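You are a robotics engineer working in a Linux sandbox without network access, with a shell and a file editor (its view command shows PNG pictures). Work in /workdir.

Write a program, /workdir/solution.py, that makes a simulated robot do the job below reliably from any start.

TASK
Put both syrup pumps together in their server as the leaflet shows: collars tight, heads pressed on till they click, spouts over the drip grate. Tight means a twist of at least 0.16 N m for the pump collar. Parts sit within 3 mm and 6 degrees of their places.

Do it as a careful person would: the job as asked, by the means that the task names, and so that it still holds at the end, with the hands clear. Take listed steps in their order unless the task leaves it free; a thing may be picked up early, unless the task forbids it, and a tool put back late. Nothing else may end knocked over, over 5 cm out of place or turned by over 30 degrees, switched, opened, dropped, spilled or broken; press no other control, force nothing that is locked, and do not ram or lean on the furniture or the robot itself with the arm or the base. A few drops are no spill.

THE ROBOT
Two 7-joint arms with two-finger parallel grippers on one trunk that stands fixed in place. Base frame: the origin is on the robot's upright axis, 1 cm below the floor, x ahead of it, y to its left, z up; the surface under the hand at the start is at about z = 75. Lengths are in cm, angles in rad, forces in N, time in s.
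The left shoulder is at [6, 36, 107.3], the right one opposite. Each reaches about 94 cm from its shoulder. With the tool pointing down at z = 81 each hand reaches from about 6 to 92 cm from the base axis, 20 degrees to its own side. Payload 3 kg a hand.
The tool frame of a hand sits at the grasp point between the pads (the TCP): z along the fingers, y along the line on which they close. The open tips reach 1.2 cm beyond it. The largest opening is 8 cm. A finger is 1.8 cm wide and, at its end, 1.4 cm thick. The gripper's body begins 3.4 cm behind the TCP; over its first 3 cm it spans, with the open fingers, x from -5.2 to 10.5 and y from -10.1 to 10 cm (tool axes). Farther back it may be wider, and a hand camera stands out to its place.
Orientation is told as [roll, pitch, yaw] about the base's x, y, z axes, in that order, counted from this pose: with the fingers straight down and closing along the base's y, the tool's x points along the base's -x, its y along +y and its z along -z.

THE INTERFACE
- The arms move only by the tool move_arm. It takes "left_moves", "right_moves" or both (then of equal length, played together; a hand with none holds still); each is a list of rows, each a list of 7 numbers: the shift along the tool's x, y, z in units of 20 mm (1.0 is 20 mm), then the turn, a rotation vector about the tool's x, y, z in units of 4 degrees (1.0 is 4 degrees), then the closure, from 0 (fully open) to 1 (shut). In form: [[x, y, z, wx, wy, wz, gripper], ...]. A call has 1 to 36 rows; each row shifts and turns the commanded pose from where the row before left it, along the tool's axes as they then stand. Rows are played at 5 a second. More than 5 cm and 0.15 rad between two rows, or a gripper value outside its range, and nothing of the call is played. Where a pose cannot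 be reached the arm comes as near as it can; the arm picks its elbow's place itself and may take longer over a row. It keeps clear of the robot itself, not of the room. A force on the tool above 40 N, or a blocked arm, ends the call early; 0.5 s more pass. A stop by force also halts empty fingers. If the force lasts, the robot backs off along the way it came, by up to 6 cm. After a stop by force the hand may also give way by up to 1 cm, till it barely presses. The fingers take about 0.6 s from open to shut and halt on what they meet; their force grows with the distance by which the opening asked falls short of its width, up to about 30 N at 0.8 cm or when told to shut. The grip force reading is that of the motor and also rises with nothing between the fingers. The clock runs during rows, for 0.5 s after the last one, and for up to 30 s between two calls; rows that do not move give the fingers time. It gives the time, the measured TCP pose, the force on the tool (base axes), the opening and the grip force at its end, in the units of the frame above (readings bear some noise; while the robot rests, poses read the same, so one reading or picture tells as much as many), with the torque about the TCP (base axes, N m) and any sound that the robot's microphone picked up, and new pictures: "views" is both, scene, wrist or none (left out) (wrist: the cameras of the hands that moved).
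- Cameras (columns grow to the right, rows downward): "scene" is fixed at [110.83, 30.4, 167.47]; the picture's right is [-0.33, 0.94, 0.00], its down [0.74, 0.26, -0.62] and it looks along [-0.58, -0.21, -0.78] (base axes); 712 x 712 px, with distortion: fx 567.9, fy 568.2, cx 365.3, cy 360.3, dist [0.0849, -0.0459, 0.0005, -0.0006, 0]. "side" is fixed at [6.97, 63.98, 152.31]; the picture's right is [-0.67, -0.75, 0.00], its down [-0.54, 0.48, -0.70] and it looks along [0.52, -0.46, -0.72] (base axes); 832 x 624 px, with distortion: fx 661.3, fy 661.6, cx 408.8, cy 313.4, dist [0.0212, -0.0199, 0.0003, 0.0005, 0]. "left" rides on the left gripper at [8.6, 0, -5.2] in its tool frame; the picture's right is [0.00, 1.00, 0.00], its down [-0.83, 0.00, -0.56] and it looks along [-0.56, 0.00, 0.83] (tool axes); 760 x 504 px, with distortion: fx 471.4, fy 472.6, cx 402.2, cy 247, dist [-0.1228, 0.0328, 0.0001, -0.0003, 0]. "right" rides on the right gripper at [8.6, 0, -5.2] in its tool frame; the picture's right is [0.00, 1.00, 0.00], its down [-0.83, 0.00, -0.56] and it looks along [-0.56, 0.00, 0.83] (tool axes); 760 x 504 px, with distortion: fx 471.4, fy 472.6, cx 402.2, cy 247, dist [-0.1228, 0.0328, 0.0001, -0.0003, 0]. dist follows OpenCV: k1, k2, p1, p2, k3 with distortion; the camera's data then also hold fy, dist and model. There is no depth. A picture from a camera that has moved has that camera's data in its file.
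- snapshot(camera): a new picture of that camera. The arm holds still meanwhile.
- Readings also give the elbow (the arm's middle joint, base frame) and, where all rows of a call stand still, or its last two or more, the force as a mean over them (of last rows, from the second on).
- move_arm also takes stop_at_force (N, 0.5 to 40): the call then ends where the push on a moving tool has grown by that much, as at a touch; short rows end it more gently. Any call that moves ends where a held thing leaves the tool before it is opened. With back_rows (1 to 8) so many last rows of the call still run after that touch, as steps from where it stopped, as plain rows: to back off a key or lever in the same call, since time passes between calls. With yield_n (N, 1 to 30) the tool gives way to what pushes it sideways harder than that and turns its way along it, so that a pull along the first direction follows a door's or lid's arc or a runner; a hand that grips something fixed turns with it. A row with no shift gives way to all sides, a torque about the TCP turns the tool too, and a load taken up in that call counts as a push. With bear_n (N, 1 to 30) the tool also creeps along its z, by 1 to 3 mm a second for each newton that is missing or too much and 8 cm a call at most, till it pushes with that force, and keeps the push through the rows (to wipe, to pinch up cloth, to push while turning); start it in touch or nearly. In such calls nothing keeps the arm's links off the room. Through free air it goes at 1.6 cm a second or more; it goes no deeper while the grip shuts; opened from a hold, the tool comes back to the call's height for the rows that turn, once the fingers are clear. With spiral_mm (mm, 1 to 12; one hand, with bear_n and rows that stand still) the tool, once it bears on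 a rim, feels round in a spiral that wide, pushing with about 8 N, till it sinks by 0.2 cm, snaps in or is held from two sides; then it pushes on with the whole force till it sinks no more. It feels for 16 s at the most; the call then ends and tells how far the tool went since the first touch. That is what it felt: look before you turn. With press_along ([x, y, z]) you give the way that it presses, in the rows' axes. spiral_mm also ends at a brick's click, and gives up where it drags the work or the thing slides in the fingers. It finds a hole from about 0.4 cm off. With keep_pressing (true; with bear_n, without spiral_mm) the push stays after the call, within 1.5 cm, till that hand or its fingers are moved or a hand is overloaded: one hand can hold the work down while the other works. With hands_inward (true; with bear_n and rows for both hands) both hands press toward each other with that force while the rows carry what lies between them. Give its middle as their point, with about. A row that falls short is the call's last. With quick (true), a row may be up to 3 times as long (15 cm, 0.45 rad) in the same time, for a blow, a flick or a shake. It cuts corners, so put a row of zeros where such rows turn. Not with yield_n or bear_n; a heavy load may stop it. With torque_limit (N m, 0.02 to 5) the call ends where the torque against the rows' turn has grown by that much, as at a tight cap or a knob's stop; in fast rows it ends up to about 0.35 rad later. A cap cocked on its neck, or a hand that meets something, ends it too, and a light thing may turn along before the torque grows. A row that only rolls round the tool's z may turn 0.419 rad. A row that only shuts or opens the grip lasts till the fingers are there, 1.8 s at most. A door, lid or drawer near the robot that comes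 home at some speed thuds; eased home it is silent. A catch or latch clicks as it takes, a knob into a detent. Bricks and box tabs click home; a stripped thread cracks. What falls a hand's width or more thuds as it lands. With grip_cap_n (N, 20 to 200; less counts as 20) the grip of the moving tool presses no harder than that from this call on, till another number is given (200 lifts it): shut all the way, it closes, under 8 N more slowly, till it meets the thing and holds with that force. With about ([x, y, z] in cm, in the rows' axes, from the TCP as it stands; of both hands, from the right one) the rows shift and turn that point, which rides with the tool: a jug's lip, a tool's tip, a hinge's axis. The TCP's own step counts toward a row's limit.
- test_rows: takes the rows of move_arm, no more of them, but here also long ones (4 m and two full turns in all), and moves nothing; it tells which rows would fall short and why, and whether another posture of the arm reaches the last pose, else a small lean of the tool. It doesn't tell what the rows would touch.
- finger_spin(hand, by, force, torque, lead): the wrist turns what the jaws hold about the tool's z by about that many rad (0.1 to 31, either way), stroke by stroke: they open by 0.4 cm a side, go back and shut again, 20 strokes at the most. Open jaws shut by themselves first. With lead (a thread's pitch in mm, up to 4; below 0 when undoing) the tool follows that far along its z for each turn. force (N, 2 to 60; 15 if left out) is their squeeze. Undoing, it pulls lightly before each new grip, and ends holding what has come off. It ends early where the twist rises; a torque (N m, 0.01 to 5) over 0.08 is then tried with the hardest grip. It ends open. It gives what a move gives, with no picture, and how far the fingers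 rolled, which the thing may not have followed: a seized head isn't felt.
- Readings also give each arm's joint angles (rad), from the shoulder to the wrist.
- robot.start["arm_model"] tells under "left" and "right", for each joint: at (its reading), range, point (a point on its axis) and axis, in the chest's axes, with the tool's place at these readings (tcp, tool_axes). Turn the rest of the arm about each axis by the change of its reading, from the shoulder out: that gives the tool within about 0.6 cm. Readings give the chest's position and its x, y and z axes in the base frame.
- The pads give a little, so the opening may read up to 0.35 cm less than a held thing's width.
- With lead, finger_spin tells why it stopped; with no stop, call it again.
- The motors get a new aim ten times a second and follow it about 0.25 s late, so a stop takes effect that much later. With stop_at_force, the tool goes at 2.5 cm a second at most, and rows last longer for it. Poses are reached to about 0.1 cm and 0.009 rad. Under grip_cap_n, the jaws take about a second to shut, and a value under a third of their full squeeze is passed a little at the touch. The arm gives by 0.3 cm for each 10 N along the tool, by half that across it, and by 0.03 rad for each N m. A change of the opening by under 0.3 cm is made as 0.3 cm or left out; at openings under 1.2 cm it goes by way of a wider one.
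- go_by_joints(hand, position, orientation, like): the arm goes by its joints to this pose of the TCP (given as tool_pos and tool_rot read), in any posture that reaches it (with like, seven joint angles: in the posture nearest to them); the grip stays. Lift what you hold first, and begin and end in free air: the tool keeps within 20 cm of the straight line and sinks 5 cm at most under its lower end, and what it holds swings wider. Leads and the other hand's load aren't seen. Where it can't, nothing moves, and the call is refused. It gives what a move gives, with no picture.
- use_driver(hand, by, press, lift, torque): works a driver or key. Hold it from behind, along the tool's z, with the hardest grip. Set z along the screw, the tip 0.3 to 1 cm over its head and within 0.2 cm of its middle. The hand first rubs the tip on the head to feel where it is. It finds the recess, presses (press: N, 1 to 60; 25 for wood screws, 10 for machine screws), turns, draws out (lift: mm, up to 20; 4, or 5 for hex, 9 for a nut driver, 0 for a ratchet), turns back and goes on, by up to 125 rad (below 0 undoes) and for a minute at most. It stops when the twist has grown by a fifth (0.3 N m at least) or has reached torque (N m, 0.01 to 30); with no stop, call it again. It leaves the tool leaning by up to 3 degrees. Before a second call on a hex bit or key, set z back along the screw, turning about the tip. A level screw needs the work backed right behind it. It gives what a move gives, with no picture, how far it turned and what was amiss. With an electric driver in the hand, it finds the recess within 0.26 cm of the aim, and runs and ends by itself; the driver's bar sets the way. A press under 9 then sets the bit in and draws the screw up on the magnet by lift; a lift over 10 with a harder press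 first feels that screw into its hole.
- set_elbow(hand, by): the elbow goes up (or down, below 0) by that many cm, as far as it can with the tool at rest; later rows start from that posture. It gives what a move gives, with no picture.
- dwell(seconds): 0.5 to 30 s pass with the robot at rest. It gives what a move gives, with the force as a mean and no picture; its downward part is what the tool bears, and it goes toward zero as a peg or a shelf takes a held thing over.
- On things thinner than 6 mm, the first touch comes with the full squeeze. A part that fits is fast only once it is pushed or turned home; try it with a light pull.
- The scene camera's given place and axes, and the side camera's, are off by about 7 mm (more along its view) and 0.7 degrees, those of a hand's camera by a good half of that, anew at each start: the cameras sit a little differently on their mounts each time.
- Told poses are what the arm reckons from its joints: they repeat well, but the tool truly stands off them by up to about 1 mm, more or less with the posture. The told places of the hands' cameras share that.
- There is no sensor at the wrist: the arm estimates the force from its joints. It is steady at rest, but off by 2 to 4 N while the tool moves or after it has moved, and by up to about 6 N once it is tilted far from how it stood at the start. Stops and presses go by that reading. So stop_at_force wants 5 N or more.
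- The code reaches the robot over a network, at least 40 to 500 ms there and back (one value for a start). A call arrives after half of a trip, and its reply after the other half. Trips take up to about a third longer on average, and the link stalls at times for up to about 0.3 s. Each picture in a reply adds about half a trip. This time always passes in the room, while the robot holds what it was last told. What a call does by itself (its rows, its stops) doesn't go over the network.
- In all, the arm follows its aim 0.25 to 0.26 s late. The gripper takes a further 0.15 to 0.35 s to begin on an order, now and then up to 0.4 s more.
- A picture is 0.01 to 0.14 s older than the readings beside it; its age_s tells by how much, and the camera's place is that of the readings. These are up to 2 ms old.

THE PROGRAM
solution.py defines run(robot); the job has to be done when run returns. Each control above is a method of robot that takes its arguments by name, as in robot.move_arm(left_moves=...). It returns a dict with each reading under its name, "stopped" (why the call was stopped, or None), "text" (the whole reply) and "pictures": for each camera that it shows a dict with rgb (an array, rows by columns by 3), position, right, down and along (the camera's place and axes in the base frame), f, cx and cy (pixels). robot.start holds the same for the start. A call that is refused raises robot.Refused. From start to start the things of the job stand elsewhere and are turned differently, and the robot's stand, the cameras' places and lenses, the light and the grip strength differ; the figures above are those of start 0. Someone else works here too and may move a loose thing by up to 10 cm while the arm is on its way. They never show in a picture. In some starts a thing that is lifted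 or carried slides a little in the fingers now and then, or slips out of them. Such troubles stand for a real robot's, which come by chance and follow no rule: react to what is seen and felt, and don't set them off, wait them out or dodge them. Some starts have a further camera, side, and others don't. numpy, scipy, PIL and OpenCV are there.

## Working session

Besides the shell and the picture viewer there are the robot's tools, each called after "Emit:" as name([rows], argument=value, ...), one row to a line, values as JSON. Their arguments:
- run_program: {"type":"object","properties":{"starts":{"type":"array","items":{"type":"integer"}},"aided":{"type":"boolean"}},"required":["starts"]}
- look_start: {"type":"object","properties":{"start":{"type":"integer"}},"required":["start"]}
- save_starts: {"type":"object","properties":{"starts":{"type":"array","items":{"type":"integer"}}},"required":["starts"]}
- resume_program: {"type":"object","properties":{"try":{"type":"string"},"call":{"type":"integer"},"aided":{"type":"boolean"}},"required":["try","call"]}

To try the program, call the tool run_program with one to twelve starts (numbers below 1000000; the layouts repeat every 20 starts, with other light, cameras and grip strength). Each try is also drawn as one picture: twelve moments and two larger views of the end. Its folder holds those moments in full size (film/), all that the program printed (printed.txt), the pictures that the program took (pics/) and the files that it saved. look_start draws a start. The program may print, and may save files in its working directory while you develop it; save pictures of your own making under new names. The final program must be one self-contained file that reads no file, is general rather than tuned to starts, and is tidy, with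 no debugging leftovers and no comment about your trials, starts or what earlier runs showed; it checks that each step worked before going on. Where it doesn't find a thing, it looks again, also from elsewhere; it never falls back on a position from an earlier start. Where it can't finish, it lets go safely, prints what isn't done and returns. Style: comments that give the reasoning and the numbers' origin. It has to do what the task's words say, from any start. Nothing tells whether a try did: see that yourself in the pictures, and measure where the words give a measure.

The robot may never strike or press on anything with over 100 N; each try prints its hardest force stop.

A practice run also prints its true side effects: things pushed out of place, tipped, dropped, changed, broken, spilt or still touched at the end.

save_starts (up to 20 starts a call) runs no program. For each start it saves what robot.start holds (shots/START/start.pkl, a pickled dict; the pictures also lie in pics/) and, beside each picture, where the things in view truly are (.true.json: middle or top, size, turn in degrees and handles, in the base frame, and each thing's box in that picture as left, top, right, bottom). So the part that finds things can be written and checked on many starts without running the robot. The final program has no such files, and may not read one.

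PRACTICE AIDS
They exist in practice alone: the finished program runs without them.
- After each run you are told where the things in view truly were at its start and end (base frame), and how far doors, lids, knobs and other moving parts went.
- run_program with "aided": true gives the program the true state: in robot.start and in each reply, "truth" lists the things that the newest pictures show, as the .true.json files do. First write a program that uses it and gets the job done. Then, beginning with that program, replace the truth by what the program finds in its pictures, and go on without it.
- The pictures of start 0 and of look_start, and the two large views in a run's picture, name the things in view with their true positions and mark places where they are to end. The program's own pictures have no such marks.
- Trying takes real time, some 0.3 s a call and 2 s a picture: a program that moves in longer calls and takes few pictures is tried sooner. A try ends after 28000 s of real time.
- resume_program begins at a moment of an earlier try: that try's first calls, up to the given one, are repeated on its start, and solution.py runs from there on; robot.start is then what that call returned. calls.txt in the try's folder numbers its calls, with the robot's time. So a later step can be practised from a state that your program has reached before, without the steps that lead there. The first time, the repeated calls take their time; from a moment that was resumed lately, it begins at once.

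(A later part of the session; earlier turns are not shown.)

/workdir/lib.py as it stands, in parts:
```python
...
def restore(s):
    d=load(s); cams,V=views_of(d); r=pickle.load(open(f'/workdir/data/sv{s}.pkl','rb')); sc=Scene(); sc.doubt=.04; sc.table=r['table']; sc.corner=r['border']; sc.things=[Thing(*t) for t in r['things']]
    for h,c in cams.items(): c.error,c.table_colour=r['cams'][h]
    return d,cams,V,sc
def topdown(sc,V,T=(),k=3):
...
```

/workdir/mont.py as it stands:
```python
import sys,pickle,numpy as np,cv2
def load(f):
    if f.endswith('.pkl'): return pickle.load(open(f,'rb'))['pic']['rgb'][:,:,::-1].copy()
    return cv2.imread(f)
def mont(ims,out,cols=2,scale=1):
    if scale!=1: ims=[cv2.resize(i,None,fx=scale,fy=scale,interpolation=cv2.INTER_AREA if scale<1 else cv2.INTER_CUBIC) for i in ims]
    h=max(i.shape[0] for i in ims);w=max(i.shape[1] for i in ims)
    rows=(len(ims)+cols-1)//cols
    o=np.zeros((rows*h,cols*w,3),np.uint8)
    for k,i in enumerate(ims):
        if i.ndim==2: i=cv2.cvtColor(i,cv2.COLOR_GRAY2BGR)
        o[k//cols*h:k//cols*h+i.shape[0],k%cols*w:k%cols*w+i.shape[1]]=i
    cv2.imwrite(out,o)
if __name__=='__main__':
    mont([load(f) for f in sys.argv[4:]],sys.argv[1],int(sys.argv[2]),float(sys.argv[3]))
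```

```bash
cd /workdir && cat src/d_space.py src/e_arm.py && cat dev/gather.py
```

```text
# ---------------------------------------------------------------- free space

class HeightMap:
    """The tops of the known things. What lies above it can also be reached from straight above."""

    CELL = 0.2
    CORNER = np.array([-10.0, -100.0])
    CELLS = (700, 1000)

    def __init__(self, things, table):
        self.table = table
        self.tops = np.full(self.CELLS, -np.inf, np.float32)
        self.grown = {}
        for thing in things:
            outline = apply(thing.pose, lattice(*thing.bounds.T).reshape(-1, 3))
            (i0, j0), (i1, j1) = self.cell(outline.min(0)), self.cell(outline.max(0))
            cells = lattice(np.arange(i0, i1 + 1), np.arange(j0, j1 + 1)).reshape(-1, 2)
            sky = np.c_[self.CORNER + cells * self.CELL, np.full(len(cells), 200.0)]
            depth = cast([thing], sky, np.tile(-Z, (len(cells), 1)))[0]
            self.tops[tuple(cells.T)] = np.maximum(self.tops[tuple(cells.T)], 200 - depth)

    def cell(self, points):
        index = np.rint((points[..., :2] - self.CORNER) / self.CELL).astype(int)
        return tuple(np.clip(index[..., k], 0, self.CELLS[k] - 1) for k in (0, 1))

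    def height(self, points, margin=0.0):
        """The highest top within `margin` of each point; -inf over the bare table."""
        if margin not in self.grown:
            size = 2 * round(margin / self.CELL) + 1
            disc = cv2.getStructuringElement(cv2.MORPH_ELLIPSE, (size, size))
            self.grown[margin] = cv2.dilate(self.tops, disc)
        return self.grown[margin][self.cell(points)]

    def lift_needed(self, clouds, margin):
        """How far each cloud of points has to rise to keep `margin` from every thing."""
        return (self.height(clouds, margin) + margin - clouds[..., 2]).max(-1)

    def is_clear(self, clouds, margin):
        return (clouds[..., 2].min() > self.table + margin
                and self.lift_needed(clouds, margin).max() <= 0)

    def clearance(self, clouds):
        """The room that each cloud has, in steps up to 2.4 cm; -1 where it meets something."""
        room = np.full(len(clouds), -1.0)
        alive = np.flatnonzero(clouds[..., 2].min(-1) > self.table + 0.1)
        for margin in (0.0, 0.2, 0.4, 0.8, 1.4, 2.4):
            alive = alive[self.lift_needed(clouds[alive], margin) <= 0]
            room[alive] = margin
        return room


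# ---------------------------------------------------------------------- arms

class Chain:
    """An arm's joints, from the robot's own arm model."""

    def __init__(self, start, hand):
        model = start["arm_model"][hand]
        chest = shift(*start["chest position"])
        chest[:3, :3] = np.transpose(start["chest axes"])
        self.at, self.range = np.array(model["at"]), np.array(model["range"])
        self.points = apply(chest, np.array(model["point"]))
        self.axes = unit(np.array(model["axis"]) @ chest[:3, :3].T)
        tool = shift(*model["tcp"])
        tool[:3, :3] = np.transpose(model["tool_axes"])
        self.tool = chest @ tool
        self.shoulder = self.points[0]
        # The two arms are mirror images: their joints count the other way round.
        self.sense = np.sign(self.axes[0, 2])

    def forward(self, joints):
        """Tool poses, and each joint's point and axis, for a stack of postures."""
        frame = np.tile(np.eye(4), (len(joints), 1, 1))
        link, points, axes = frame.copy(), [], []
        for point, axis, angle in zip(self.points, self.axes, (joints - self.at).T):
            points.append(frame[:, :3, :3] @ point + frame[:, :3, 3])
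            axes.append(frame[:, :3, :3] @ axis)
            link[:, :3, :3] = Rotation.from_rotvec(np.outer(angle, axis)).as_matrix()
            link[:, :3, 3] = point - link[:, :3, :3] @ point
            frame = frame @ link
        return frame @ self.tool, np.stack(points, 1), np.stack(axes, 1)

    def polar(self, poses):
        """Radius and bearing from the shoulder, height, swing (2) and twist of each pose.

        The twist is counted on the branch that the last joint can take, so that a straight
        line in these figures never winds that joint through its stop.
        """
        offset = poses[:, :3, 3] - self.shoulder
        bearing = np.arctan2(offset[:, 1], offset[:, 0])
        along = poses[:, :3, 2]
        swing = unit(np.cross(-Z, along)) * np.arccos(np.clip(-along[:, 2:], -1, 1))
        heading = Rotation.from_rotvec(-swing).apply(-poses[:, :3, 0])
        centre = bearing - self.sense * self.range[6].mean()
        twist = centre + wrap(np.arctan2(heading[:, 1], heading[:, 0]) - centre)
        return np.c_[norm(offset[:, :2]), bearing, poses[:, 2, 3], swing[:, :2], twist]

    def from_polar(self, figures):
        radius, bearing, height, swing_x, swing_y, twist = figures.T
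        poses = np.tile(np.eye(4), (len(figures), 1, 1))
        poses[:, :3, :3] = (Rotation.from_rotvec(np.c_[swing_x, swing_y, 0 * twist])
                            * Rotation.from_rotvec(np.outer(twist, Z))).as_matrix()
        poses[:, :3, 3] = np.c_[self.shoulder[0] + radius * np.cos(bearing),
                                self.shoulder[1] + radius * np.sin(bearing), height]
        return poses @ FINGERS_DOWN

    def solve(self, poses):
        """Elbow-up postures for the poses, and the angle each keeps from its nearest limit."""
        goal = self.polar(poses)
        joints = np.tile([0, 0.1, 0, 2.0, 0, 1.04, 0], (len(poses), 1))
        joints[:, 0] = self.sense * goal[:, 1]
        joints[:, 6] = self.sense * (goal[:, 1] - goal[:, 5])
        begin = self.polar(self.forward(joints)[0])
        begin[:, 5] = goal[:, 5]
        for share in (0.2, 0.4, 0.6, 0.8, 1, 1, 1, 1):
            aim = self.from_polar(begin + share * (goal - begin))
            tool, points, axes = self.forward(joints)
            # Lengths are taken in units of 30 cm, so that they weigh like angles.
            error = np.c_[(aim - tool)[:, :3, 3] / 30, rotation_vector(aim @ inverse(tool))]
            rates = np.concatenate([np.cross(axes, tool[:, None, :3, 3] - points) / 30, axes], 2)
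            rates[:, 2] = 0  # the upper arm's roll stays at zero: the elbow points up
            normal = rates @ rates.transpose(0, 2, 1) + 1e-3 * np.eye(7)
            joints += np.linalg.solve(normal, rates @ error[..., None])[..., 0].clip(-0.6, 0.6)
        slack = np.minimum(joints - self.range[:, 0], self.range[:, 1] - joints).min(1)
        # The arm is straight at an elbow reading of 0.47, and the wrist at a reading of 0.
        slack = np.minimum(slack, np.minimum(joints[:, 3] - 0.55, joints[:, 5] - 0.05))
        return joints, np.where(norm(error) < 0.01, slack, -1.0)

    def forearm(self, joints):
        """Points on the underside of wrist joint and forearm, whose plate bulges to one side."""
        _, points, axes = self.forward(joints)
        wrist, back = points[:, 5], unit(points[:, 3] - points[:, 5])
        bulge = axes[:, 5] * self.sense * 7.0
        centres = np.stack([wrist, wrist + bulge, wrist + back * 9, wrist + back * 9 + bulge,
                            wrist + back * 18], 1)
        shell = Ball(np.eye(4), (6.5,) * 3, WHITE).skin(3.3)
        return (centres[:, :, None] + shell[shell[:, 2] <= 0]).reshape(len(joints), -1, 3)


class Arm:
    """One arm: its readings, the pose it was last told, and what it holds."""

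    def __init__(self, robot, hand, readings):
        self.robot, self.hand, self.readings = robot, hand, readings
        self.side = 1 if hand == "left" else -1
        self.chain = Chain(readings, hand)
        self.aim = self.pose
        self.opening = min(self.gap, 8.0)
        self.load = None  # the held part, with its pose in the tool's frame

    def reading(self, name):
        return np.array(self.readings[f"{self.hand}_{name}"], float)

    @property
    def pose(self):
        spin = Rotation.from_euler("xyz", self.reading("tool_rot")).as_rotvec()
        return shift(*self.reading("tool_pos")) @ turn(spin) @ FINGERS_DOWN

    @property
    def gap(self):
        return float(self.reading("finger_gap"))

    def rows(self, poses):
        steps = inverse(np.array([self.aim, *poses[:-1]])) @ np.array(poses)
        return np.c_[steps[:, :3, 3] / 2, np.degrees(rotation_vector(steps)) / 4,
                     np.full(len(steps), 1 - self.opening / 8)].tolist()

    def play(self, poses, **options):
        """Runs through the poses; returns why the robot stopped early, or None."""
        for first in range(0, len(poses), 36):
            chunk = poses[first:first + 36]
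            reply = self.robot.move_arm(**{f"{self.hand}_moves": self.rows(chunk)}, **options)
            self.readings.update(reply)
            off = inverse(chunk[-1]) @ self.pose
            if reply["stopped"] or norm(off[:3, 3]) > 1.2 or norm(rotation_vector(off)) > 0.04:
                self.aim = self.pose
                return reply["stopped"] or "the arm fell short"
            self.aim = chunk[-1]
        return None

    def body(self, poses, gap, with_load=False, step=0.9):
        points = [skin(HAND[:-1], step), skin(HAND[-1:], 2 * step), skin(fingers(gap), step / 2)]
        if with_load and self.load:
            points.append(apply(self.load.pose, skin(self.load.solids, step)))
        return apply(poses, np.vstack(points))

    def plan_swing(self, goal, space):
        """The lowest clear way by the joints from above here to above the goal.

        Returns the lift at the start and the postures at both ends, or None.
        """
        lifts = np.arange(0.0, 40, 3)
        ends = []
        for pose in (self.aim, goal):
            joints, slack = self.chain.solve(np.array([raised(pose, lift) for lift in lifts]))
            ends.append(list(zip(lifts, joints[np.minimum.accumulate(slack) > 0])))
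        for (lift, first), (_, last) in sorted(itertools.product(*ends),
                                               key=lambda pair: pair[0][0] + pair[1][0]):
            joints = np.linspace(first, last, 3 + int(abs(last - first).max() / 0.05))
            hand = self.body(self.chain.forward(joints)[0], max(self.gap, self.opening), True, 1.8)
            if space.is_clear(hand, 2.4) and space.is_clear(self.chain.forearm(joints), 0.4):
                return lift, first, last
        return None

    def travel(self, goal, space):
        lift, first, last = self.plan_swing(goal, space)
        if lift:
            self.play(straight(self.aim, raised(self.aim, lift), 3.0))
        count = 1 + int(abs(last - first)[:4].max())
        for joints in np.linspace(first, last, count + 1)[1:]:
            pose = self.chain.forward(joints[None])[0][0]
            angles = Rotation.from_matrix((pose @ FINGERS_DOWN)[:3, :3]).as_euler("xyz")
            self.readings.update(self.robot.go_by_joints(
                hand=self.hand, position=pose[:3, 3].tolist(), orientation=angles.tolist(),
                like=joints.tolist()))
            self.aim = pose
        return self.play(straight(self.aim, goal, 3.0))
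import pickle,json,time
def from_truth(t):
    k={'syrup server':'server','drip grate':'grate','valve ball':'ball','drying board':'board','syrup pump leaflet':'leaflet'}.get(t['name'],t['name'].replace('pump ',''))
    if k not in SHAPES: return None
    P=shift(t['centre'][0],t['centre'][1],t['foot_top_z'][0])@turn(Z*np.radians(t['yaw']))
    if k=='head': P=P@shift(y=4.2,z=.1)
    if k=='ball': P=shift(*t['centre'])@shift(z=-.8)
    return Thing(k,P)
def looking(target,dist,yaw,lean):
    T=tool_pose((0,0,0),yaw,lean); C=T@CAMERA
    return shift(*(np.array(target)-C[:3,3]-C[:3,2]*dist))@T
def run(robot):
    R=dict(robot.start); arms=[Arm(robot,h,R) for h in('left','right')]; seen={}; data=[]; log=[]
    def note(r):
        for t in r.get('truth') or []:
            for k in [k for k in seen if k[0]==t['name'] and norm(np.array(k[1])-t['centre'])<1]: del seen[k]
            seen[t['name'],tuple(t['centre'])]=t
    note(R)
    def snap(a,tag):
        r=robot.snapshot(camera=a.hand); note(r); p=dict(r['pictures'][a.hand]); p['rgb']=cv2.imencode('.png',p['rgb'])[1]
        data.append(dict(pic=p,truth=r.get('truth'),hand=a.hand,tool=a.pose,gap=a.gap,tag=tag,aim=a.aim,q=a.reading('joint angles')))
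    def go(a,T,space):
        s=a.travel(T,space)
        if s: print('STOP',a.hand,s,T[:3,3],a.pose[:3,3],a.chain.solve(T[None]),a.reading('joint angles'))
    space=HeightMap([Thing('x',np.eye(4),[box((20,125),(-95,95),(70,98),WHITE)])],75)
    park=lambda a:tool_pose((22,72*a.side,112),0.4*a.side)
    for a in arms: go(a,park(a),space)
    for a in arms:
        s=a.side
        for eye,yaw,lean in (((58,60,116),-1.57,0),((56,38,122),-1.57,.596),((56,10,122),-1.57,.596),((30,8,118),-1.2,.45),((28,32,118),-.25,.15),((55,26,118),0,0),((48,2,116),1.3,0)):
            go(a,looking((eye[0],eye[1]*s,eye[2]),0,yaw*s,lean),space); snap(a,'survey')
        go(a,park(a),space)
    things=[x for x in map(from_truth,seen.values()) if x]; table=min(t.position[2] for t in things if t.kind=='server')
    print(len(things),table); space=HeightMap(things,table); rng=np.random.default_rng(0)
    for a in arms:
        for t in sorted(things,key=lambda t:t.position[0]):
            if t.kind in('leaflet','board'): continue
            if t.kind!='server' and (t.kind in('ball','spring','plunger'))!=(a.hand=='right'): continue
            tgt=t.position+Z*t.bounds[1,2]*(.8 if t.kind in('barrel','server') else .5)
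            yaws=np.arange(24)*np.pi/12; d={'server':30,'grate':24,'barrel':20,'plunger':20}.get(t.kind,17)
            P=np.array([looking(tgt,d+e,y,l) for l in(0,-.3,.4) for e in(0,5,10) for y in yaws]); q,slack=a.chain.solve(P)
            room=space.clearance(np.concatenate([a.body(P,8),a.chain.forearm(q)],1)); ok=(slack>.2)&(room>=2.4)&(P[:,2,3]>table+4)&(a.chain.solve(raised(P,10))[1]>.1)
            if not ok.any(): print('none',t.kind); continue
            tw=a.chain.polar(P)[:,5]; cur=a.chain.polar(a.aim[None])[0,5]; ex=np.repeat([0,1.,2,3,4,5,3,4,5],24)
            i=np.argmin(np.where(ok,abs(tw-cur)+ex,99)); j=np.argmin(np.where(ok,abs(abs(tw-tw[i])-1.5)*2+ex+.1*abs(tw+.8*a.side),99))
            for k in(i,j): go(a,P[k],space); snap(a,(t.kind,t.position.tolist()))
        go(a,park(a),space)
    pickle.dump(dict(data=data,truth=list(seen.values()),start={k:v for k,v in robot.start.items() if k!='pictures'}),open('data.pkl','wb'))
```

```bash
cd /workdir && cat lib.py dl.py par.sh t3.py t6.py && ls dev runs
```

```text
import glob
exec(''.join(open(f).read() for f in sorted(glob.glob('/workdir/src/*.py'))))
from dl import *
np.set_printoptions(precision=2,suppress=True,linewidth=200)
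NAMES='TABLE WHITE BLACK STEEL MIRROR HOLE SHADE RED LABEL BLUE COIL PAPER FOOD ROBOT'.split()
def kind_of(t):
    if 'leaflet' in t['name']: return 'leaflet'
    return {'syrup server':'server','drip grate':'grate','valve ball':'ball','drying board':'board','syrup pump leaflet':'leaflet','wrapped waffle':'waffle','applesauce cup':'cup'}.get(t['name'],t['name'].replace('pump ',''))
def from_truth(t):
    k=kind_of(t)
    if k not in SHAPES: return None
    P=shift(t['centre'][0],t['centre'][1],t['foot_top_z'][0])@turn(Z*np.radians(t['yaw']))
    if k=='head': P=P@shift(y=4.2,z=.1)
    if k=='ball': P=shift(*t['centre'])@shift(z=-.8)
    x=Thing(k,P); x.t=t; x.lying=k!='ball' and t['tilt']>30
    return x
def views_of(d):
    cams={}; V=[]
    for x in d['data']:
        if x['hand'] not in cams: cams[x['hand']]=Camera(x['pic'],x['tool'])
        v=View(x['pic'],cams[x['hand']],x['gap']); v.x=x; v.hand=x['hand']; v.tag=x['tag']; V.append(v)
    return cams,V
def truth_of(V):
    seen={}
    for v in V:
        for t in v.x['truth']: seen[t['name'],tuple(np.round(t['centre']))]=t
    return [x for x in map(from_truth,seen.values()) if x]
def err(th,T):
    c=[t for t in T if t.kind==th.kind]
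    if not c: return np.full(3,99.),99,None
    f=lambda t:(apply(th.pose,Z*th.bounds[1,2]/2)[0]-t.t['centre']) if t.lying else th.position-t.position
    t=min(c,key=lambda t:norm(f(t))); per=RESTS[th.kind][0][1]
    a=np.degrees(wrap(np.arctan2(th.pose[1,0],th.pose[0,0])-np.radians(t.t['yaw']),per)) if per and not t.lying else 0
    if t.lying!=(th.pose[2,2]<.7): a=90
    return f(t),a,t
def draw(v,things,world=None,crop=None,size=None):
    k=3; im=cv2.resize(v.rgb[...,::-1].copy(),None,fx=k,fy=k,interpolation=cv2.INTER_CUBIC)
    for t in things:
        if not v.may_show(t): continue
        o=Outline(t,v,world or things,.3)
        if not len(o.points): continue
        w=o.match(np.zeros(len(o.points)),.04)[1]
        for p,x in zip(o.pixels,w): cv2.circle(im,tuple(np.rint((p+.5)*k-.5).astype(int).tolist()),2 if crop is not None else 4,(0,255,0) if x>.3 else (0,0,255),-1)
    if crop is not None:
        c=(v.pixels(crop.middle)[0]+.5)*k; r=int(max(crop.radius*1.25,2)*470/norm(crop.middle-v.eye)*k)
        im=cv2.resize(cv2.getRectSubPix(im,(2*r,2*r),tuple(c.tolist())),(size,size),interpolation=cv2.INTER_AREA)
    return im
def restore(s):
    d=load(s); cams,V=views_of(d); r=pickle.load(open(f'/workdir/data/sv{s}.pkl','rb')); sc=Scene(); sc.doubt=.04; sc.table=r['table']; sc.corner=r['border']; sc.things=[Thing(*t) for t in r['things']]
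    for h,c in cams.items(): c.error,c.table_colour=r['cams'][h]
    return d,cams,V,sc
def topdown(sc,V,T=(),k=3):
    G=lattice(np.arange(120,5,-1/k),np.arange(80,-90,-1/k),[sc.table])[:,:,0]; A=[]
    for v in V:
        p=v.pixels(G); a=sample(v.rgb,p).astype(np.float32); a[~v.shows(p)]=np.nan; A.append(a)
    import warnings; warnings.simplefilter('ignore')
    im=np.nan_to_num(np.nanmedian(A,0))[...,::-1].astype(np.uint8).copy()
    im[abs(sc.inside_border(G))<.2]=(0,255,255); f=lambda p:(int((80-p[1])*k),int((120-p[0])*k))
    for t in sc.things:
        P=apply(t.pose,lattice(*t.bounds.T).reshape(-1,3)); cv2.polylines(im,[cv2.convexHull(np.array([f(p) for p in P]))],True,(0,255,0))
    for t in T: cv2.circle(im,f(t.position),2,(255,0,255),-1)
    return im
import pickle,cv2,numpy as np
from mont import mont
def load(s):
    d=pickle.load(open(f'/workdir/data/{s}.pkl','rb'))
    for x in d['data']: x['pic']['rgb']=cv2.imdecode(x['pic']['rgb'],1)
    return d
#!/bin/bash
export OMP_NUM_THREADS=1 OPENBLAS_NUM_THREADS=1
python3 $1 0 1 2 3 4 5 6 7 8 9 > /tmp/a.txt 2>&1 &
python3 $1 10 11 12 13 14 15 16 17 18 19 > /tmp/b.txt 2>&1; wait; cat /tmp/a.txt /tmp/b.txt
from lib import *
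import sys,time
ST=[]; f0=Search.find
def find(self,k,n=1,solids=None):
    f=f0(self,k,n,solids); ST.append((k,0,[(s,u,th in f,min([norm(th.middle-o.middle) for o in f]+[99])) for s,u,th in self.rated])); return f
Search.find=find
for s in map(int,sys.argv[1:]):
    d=load(s); cams,V=views_of(d); V=[v for v in V if v.tag=='survey']; t0=time.time(); T=truth_of(V)
    sc=Scene(); sc.calibrate(V)
    print(s,f'{time.time()-t0:.0f}s table',round(sc.table-[float(t.position[2]) for t in T if t.kind=='server'][0],2),'missing',[k for k,n in COUNTS.items() if len(sc.all(k))<(1 if k=='leaflet' else n)],'wrong',[(t.kind,t.position) for t in sc.things if t.kind!='leaflet' and (norm(err(t,T)[0][:2])>1 or abs(err(t,T)[1])>20)],[t.position[:2].round() for t in sc.all('leaflet')])
    pickle.dump(dict(ST=ST[:],table=sc.table,border=sc.corner,things=[(t.kind,t.pose) for t in sc.things],cams={h:(c.error,c.table_colour) for h,c in cams.items()}),open(f'data/sv{s}.pkl','wb')); ST.clear()
from lib import *
import sys,time,collections,lib
lib.is_convincing=lambda *a:True
for s in map(int,sys.argv[1:]):
    d,cams,V,sc=restore(s); V=[v for v in V if v.tag!='survey']; R=[]; base=sc.things[:]
    for a,b in zip(V[::2],V[1::2]):
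        k,pos=a.tag; T=truth_of([a,b]); out=[]
        for vs in([a],[b],[a,b]):
            sc.things=[t for t in base if not(t.kind==k and min(norm(t.position[:2]-pos[:2]),norm(t.middle[:2]-pos[:2]))<1.5)]; t0=time.time()
            S=Search(sc,vs,pos[:2],(4,4)); f=S.find(k)
            if not f: print(s,k,np.round(pos,1),len(vs),'MISS',[(round(float(x),2),round(float(y),2)) for x,y,_ in S.rated[:3]]); out.append(None); continue
            th=f[0]; u=sc.fit(f,vs,.3); e,an,t=err(th,T); sco=[x for x,y,z in S.rated if z is th][0]
            ims=[draw(v,f,sc.things,th,220) for v in vs] if len(vs)==2 else None
            z0=th.position[2]; sc.fit(f,vs,.3,(.5,.5,.5,0,0,.1))
            out.append(dict(e=e,an=an,u=u,sco=sco,dz=th.position[2]-z0,ims=ims,ecam=e@vs[0].tool[:3,:3],t=time.time()-t0,lying=t.lying))
        R.append((s,k,out)); a.figures.clear(); b.figures.clear()
    pickle.dump(R,open(f'data/cl{s}.pkl','wb'))
dev:
base.py
e1.py
e2.py
e3.py
e4.py
e5.py
e6.py
e7.py
e8.py
gather.py

runs:
002_start0
003_start0
004_start0
005_start0
006_start0
007_start0
008_start0
009_start0
010_start0
010_start2
011_start1
011_start10
011_start3
011_start4
011_start5
011_start6
011_start7
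011_start8
011_start9
012_start11
013_start12
013_start13
013_start14
013_start15
013_start16
013_start17
013_start18
013_start19
```

View /workdir/start0/pics/000_scene.png

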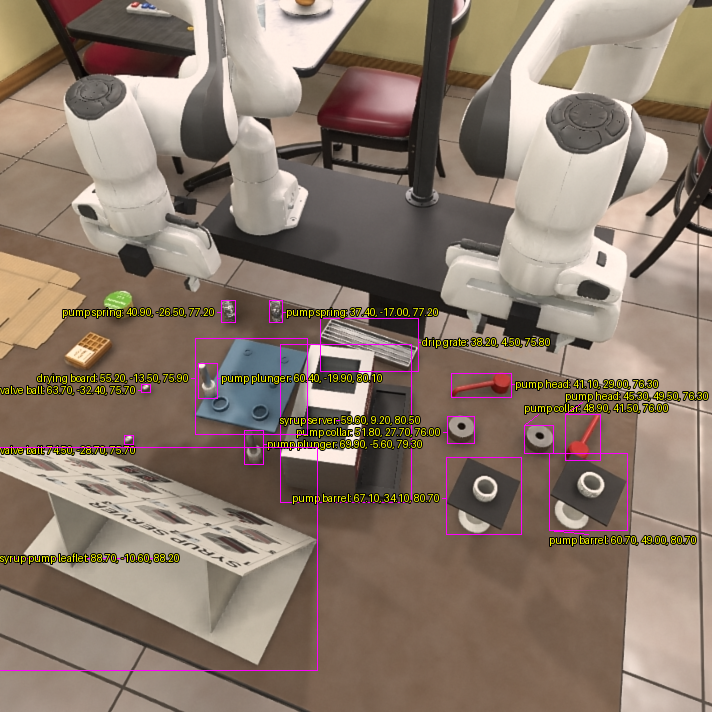

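```bash
cd /workdir && cat dev/base.py dev/e7.py dev/e8.py | cut -c1-260; cut -c1-220 runs/008_start0/printed.txt | head -70
```

```text
import numpy as np, cv2, pickle, time
from scipy.spatial.transform import Rotation as Rot
R0=np.diag([-1.,1.,-1.])
def rz(a): return Rot.from_rotvec([0,0,a]).as_matrix()
def ry(a): return Rot.from_rotvec([0,a,0]).as_matrix()
def rx(a): return Rot.from_rotvec([a,0,0]).as_matrix()
def down(yaw,pitch=0.): return rz(yaw)@ry(pitch)@R0
CAM=np.array([8.6,0,-5.2]); ALONG=np.array([-0.5615,0,0.8275])
class Bot:
    def __init__(s,robot):
        s.r=robot; s.last=robot.start; s.g={h:(0. if s.last[h+'_grip_force']<3 and s.last[h+'_finger_gap']>7.5 else (1. if s.last[h+'_grip_force']>5 else 1-s.last[h+'_finger_gap']/8)) for h in('left','right')}; s.n=0; s.truth=robot.start.get('truth')
    def pose(s,h):
        return np.array(s.last[h+'_tool_pos'],float), Rot.from_euler('xyz',s.last[h+'_tool_rot']).as_matrix()@R0
    def take(s,r):
        if 'left_tool_pos' in r: s.last=r
        if r.get('truth'): s.truth=r['truth']
        return r
    def rows(s,h,way,step=4.,turn=.12):
        p,R=s.pose(h); rows=[]
        for q,Q in way:
            q=np.array(q,float); Q=R if Q is None else Q
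            w=Rot.from_matrix(R.T@Q).as_rotvec()
            n=int(max(1,np.ceil(np.linalg.norm(q-p)/step),np.ceil(np.linalg.norm(w)/turn)))
            for i in range(n):
                Ri=R@Rot.from_rotvec(w*i/n).as_matrix()
                rows.append([*(Ri.T@(q-p)/n/2),*(np.degrees(w)/n/4),s.g[h]])
            p,R=q,Q
        return [[float(x) for x in r] for r in rows]
    def go(s,h,*way,step=4.,turn=.12,rest=0,**kw):
        rows=s.rows(h,way,step,turn)+[[0]*6+[s.g[h]]]*rest
        for i in range(0,len(rows),36):
            r=s.take(s.r.move_arm(**{h+'_moves':rows[i:i+36]},**kw))
            if r['stopped']: print('STOP',r['stopped'][:200]) if 'was asked' not in r['stopped'] else 0; break
        return r
    def grip(s,h,gap,**kw):
        s.g[h]=float(np.clip(1-gap/8,0,1))
        return s.take(s.r.move_arm(**{h+'_moves':[[0]*6+[s.g[h]]]*3},**kw))
    def snap(s,cam,tag=''):
        r=s.take(s.r.snapshot(camera=cam)); 
        pickle.dump({'pic':r['pictures'][cam],'truth':r.get('truth'),'read':{k:v for k,v in s.last.items() if k not in('pictures','truth')},'cam':cam},open(f'p{s.n:03d}_{cam}_{tag}.pkl','wb')); s.n+=1
        return r
    def view(s,h,target,dist,yaw,pitch=0.):
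        R=down(yaw,pitch); return np.array(target)-R@(CAM+ALONG*dist),R
    def things(s,name): return [t for t in s.truth if name in t['name']]
def show(b,h,tag):
    r=b.last
    print(tag,r['clock'],r[h+'_tool_pos'],r[h+'_tool_rot'],'F',r[h+'_force'],'T',r[h+'_ft_torque'],'gap',r[h+'_finger_gap'],r[h+'_grip_force'],(r['stopped'] or '')[:70],{k:v for k,v in r.items() if not k.startswith(('left','right','chest','clock','text','pictu
def tr(b,name):
    print('   ',[(t['centre'],t['yaw'],t['tilt'],t['foot_top_z']) for t in b.things(name)])
Z=74.9; A=np.radians(-168); SR=rz(A); S=lambda x,y,z:np.array([59.6,9.2,Z])+SR@[x,y,z]
up=lambda p,z:[p[0],p[1],z]
def pick(b,h,name,p,yaw,gap,top=103):
    p=np.array(p,float); R=down(yaw) if np.isscalar(yaw) else yaw
    b.g[h]=1-gap/8
    b.go(h,(up(p,top),R),(p+[0,0,4],R)); b.go(h,(p,R),step=1); 
    b.grip(h,0); show(b,h,name+' held'); b.go(h,(up(p,top),R))
def probe(b,h,dz,n,fmax):
    out=[]
    for i in range(n):
        R=b.pose(h)[1]
        r=b.take(b.r.move_arm(**{h+'_moves':[[*map(float,R.T@[0,0,-dz/2]),0,0,0,b.g[h]]]+[[0]*6+[b.g[h]]]*2}))
        out.append(f"{r[h+'_tool_pos'][2]-Z:.2f}:{r[h+'_force'][2]}"+(r.get('heard') or ''))
        if abs(r[h+'_force'][2])>fmax: break
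    print(' '.join(out))
def near(b,name,p):
    t=min(b.things(name),key=lambda t:np.linalg.norm(np.array(t['centre'])[:2]-p[:2])); return t
def run(robot):
    b=Bot(robot); h='left'; P=np.array([65.83,6.75,Z]); 
    p,R=b.pose(h); b.go(h,(p+[0,0,.3],R)); b.grip(h,6.5); b.snap(h,'dropped'); t=near(b,'collar',P); print(t['centre'],t['yaw'],t['tilt'])
    T=np.radians(40); G=np.array([-.5,0,1.2]); y0,y1=np.radians(95),np.radians(-25)
    def pose(yaw,z):
        R=down(yaw,T); return P+[0,0,z]-R@G,R
    z=12.9
    p,R=pose(y0,z); b.go(h,(P+[0,0,25],None),(p+[0,0,10],R),(p+[0,0,2],R)); b.go(h,(p,R),step=.5,stop_at_force=8); show(b,h,'at'); b.snap(h,'tilt'); b.snap('side')
    ax=R.T@[0,0,-1]
    for i in range(12):
        b.grip(h,0,grip_cap_n=20); n=16; f0=b.last[h+'_force']; t0=b.last[h+'_ft_torque'][2]
        row=[float(v) for v in [*(ax*.1/n/2),*(ax*np.degrees(y0-y1)/n/4),1]]
        if i==0: print(robot.test_rows(left_moves=[row]*n*2))
        r=b.take(robot.move_arm(left_moves=[row]*n,about=G.tolist(),torque_limit=.45)); f1=r[h+'_force'];t1=r[h+'_ft_torque'][2]
        b.grip(h,6); b.snap(h,'stroke'); t=near(b,'collar',P); print(i,r['clock'],f0,f1,t0,t1,round(np.degrees(r[h+'_tool_rot'][2])),t['centre'],t['yaw'],r['stopped'])
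        if r['stopped']: break
        z-=.1
        b.go(h,*[pose(y,z) for y in np.linspace(y1,y0,17)[1:]],turn=.149)
    p,R=b.pose(h); b.go(h,(p+[0,0,12],R))
    pick(b,h,'head',[41.1-4.2*.53,29+4.2*.848,Z+1.8],np.radians(-58),5.5,100)
    R=down(A-np.pi/2+2*np.pi); b.go(h,(P+[0,0,25],down(.3)),(P+[0,0,25],R),(P+[0,0,21],R)); b.snap(h,'headover'); probe(b,h,.2,22,30); b.snap(h,'headon'); tr(b,'head'); tr(b,'plunger'); probe(b,h,-.2,8,8)
    b.grip(h,5.5); b.go(h,(P+[0,0,28],R)); b.snap(h,'headon'); tr(b,'head')
def run(robot):
    b=Bot(robot); h='left'
    def g(tag):
        b.snap('side'); t=b.things('grate')[0]; s=b.things('server')[0]; print(tag,((np.array(t['centre'])-S(0,0,0))@SR).round(2),t['yaw'],t['tilt'],t['foot_top_z'],s['centre'],s['yaw'],((b.pose(h)[0]-S(0,0,0))@SR).round(2),b.last[h+'_force'])
    p=np.array([38.2,4.5,Z]); b.g[h]=1
    for o,yaw in (([0,0,0],-94),([0,0,0],-4)):
        b.go(h,(p+o+[0,0,20],down(np.radians(yaw))),(p+o+[0,0,3.6],None)); probe(b,h,.2,12,8); b.go(h,(p+[0,0,20],None))
    pick(b,h,'grate',[38.2+.52,4.5+7.5,Z+1.6],np.radians(-94),7.5,96)
    R=down(A+np.pi,.05); p=S(14.8,-6.02,1.6+1.6+.3)
    b.go(h,(up(p,96),R)); b.go(h,(p+[0,0,1.5],R),step=2); b.go(h,(p+[0,0,-.3],R),step=.2,stop_at_force=6); g('down')
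    b.grip(h,7); g('free')
    b.go(h,(up(p,92),R)); b.g[h]=1; R=down(A+np.pi/2,-.42); p=S(20,-6,3.3)
    b.go(h,(up(p,92),R),(p,R),step=2)
    for x in (14,12.5,11.8,11.4,11.2):
        b.go(h,(S(x,-6,3.3),R),step=.4,stop_at_force=8); g('push')
    b.go(h,(S(13,-6,3.4),R),(S(13,-7,20),R)); b.go(h,b.view(h,S(0,-5,2),30,A+np.pi/2)); b.snap(h,'gratein')
    b.go(h,(S(0,-10,28),None))
    pick(b,h,'collar',[51.8+.3,27.7,Z+1.6],0,6.2,90); b.snap(h,'off'); tr(b,'collar'); b.go(h,([52.1,27.7,Z+1.7],None),step=1); b.grip(h,6); b.go(h,([52,28,100],None))
    b.g[h]=1; R=down(A+np.pi); b.go(h,(S(14,3.7,25),R),(S(14,3.7,11),R))
    for x in np.arange(12.9,12,-.1):
        b.go(h,(S(x,3.7,11),R),rest=2); print(round(((b.pose(h)[0]-S(0,0,0))@SR)[0],2),b.last[h+'_force'][0],end='; ')
    g('server'); b.go(h,(S(14,3.7,11),R),(S(14,3.7,25),R),([45,42,105],down(0)))
    h='right'
    pick(b,h,'plunger',[60.4+.3,-19.9,Z+8.8],0,4,90); b.snap(h,'off'); tr(b,'plunger'); show(b,h,'')
[65.8, 6.8, 88.6] -151.0 0
at 360.5 [65.72, 7.14, 89.0] [-0.004, 0.701, 1.654] F [0.5, 1.6, 2.5] T [0.25, 0.25, -0.19] gap 6.47 0.0  {}
{'stopped': None, 'text': 'left hand would fall short: row 14, 15, 16, 17 (row 14: the arm is stretched; short by 0.2 cm and 0.07 rad; another posture of the arm reaches the last pose)', 'left hand would fall short': 'ro
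0 366.5 [0.8, 1.6, 1.0] [4.5, -0.9, -0.5] -0.23 0.19 1 [65.8, 6.8, 88.5] 115.0 None
1 373.4 [2.8, -2.5, 1.6] [7.1, -3.4, 0.9] 0.13 0.14 -1 [65.8, 6.8, 88.5] 114.0 None
2 380.0 [0.4, -0.4, 0.1] [4.3, -2.6, -1.4] 0.06 0.14 -2 [65.8, 6.8, 88.5] 113.0 None
3 386.6 [-0.4, -1.3, -0.7] [2.7, -4.0, -0.4] 0.07 0.14 -4 [65.8, 6.8, 88.5] 111.0 None
4 393.2 [1.5, 0.1, -0.7] [2.9, -2.2, -0.9] 0.04 0.07 -6 [65.8, 6.8, 88.5] 110.0 None
5 399.7 [1.6, -1.6, -1.5] [4.5, -3.5, 0.4] -0.09 -0.06 -7 [65.8, 6.8, 88.5] 109.0 None
6 406.7 [2.2, -1.3, -0.8] [6.9, -1.3, -0.4] 0.12 0.17 -8 [65.8, 6.8, 88.5] 108.0 None
7 413.1 [-0.2, 1.0, -1.1] [5.3, -2.6, -0.5] 0.06 0.02 -9 [65.8, 6.8, 88.5] 107.0 None
8 419.8 [-0.4, -0.2, 0.0] [9.0, -5.8, -0.1] 0.0 0.03 -13 [65.8, 6.8, 88.5] 103.0 None
9 426.2 [1.3, 0.4, -0.4] [6.2, -2.2, 0.0] 0.07 -0.02 -17 [65.8, 6.8, 88.5] 99.0 None
10 435.8 [2.6, -1.4, 0.6] [-1.6, -0.7, 1.5] -0.02 0.26 -86 [65.8, 6.7, 88.4] 27.0 stopped in row 11 (left hand): the torque grew by the amount asked; the commanded pose is now the measured one
head held 447.1 [38.88, 32.56, 76.67] [-0.005, 0.0, -1.011] F [0.5, 1.5, 2.7] T [-0.01, 0.13, -0.05] gap 3.39 18.0  {}
20.73:0.8 20.54:0.7 20.32:1.0 20.22:1.9 20.22:4.4 20.22:7.8 20.22:11.0 20.21:14.5 20.15:17.0 19.36:8.9 19.36:12.4 19.35:15.7 19.29:18.3 19.26:20.0 18.90:18.4snap 18.90:21.4 18.68:19.5 18.21:16.1 18.20:18.3 18.19:21.6 17.
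    [([65.0, 10.7, 93.6], -167.0, 1, [92.1, 95.1]), ([45.3, 49.5, 76.3], -105.0, 1, [74.8, 77.8])]
    [([65.9, 6.6, 89.0], 153.0, 0, [84.6, 93.4]), ([54.8, 4.5, 89.1], -143.0, 1, [84.6, 93.5])]
17.98:21.3
    [([64.8, 10.7, 93.5], -167.0, 1, [92.0, 95.0]), ([45.3, 49.5, 76.3], -105.0, 1, [74.8, 77.8])]
```

```bash
cd /workdir && cat > t8.py <<'E'
from lib import *
ims=[]
for s in range(20):
    d,cams,V,sc=restore(s); V=[v for v in V if v.tag=='survey']; sc.things=[t for t in sc.things if t.kind!='floor']
    im=topdown(sc,V); cv2.putText(im,str(s),(5,25),0,.9,(0,255,255),2); ims.append(im[20:310,40:460])
mont(ims,'v/layouts.png',4,1)
E
python3 t8.py
```

```text
(no output)
```

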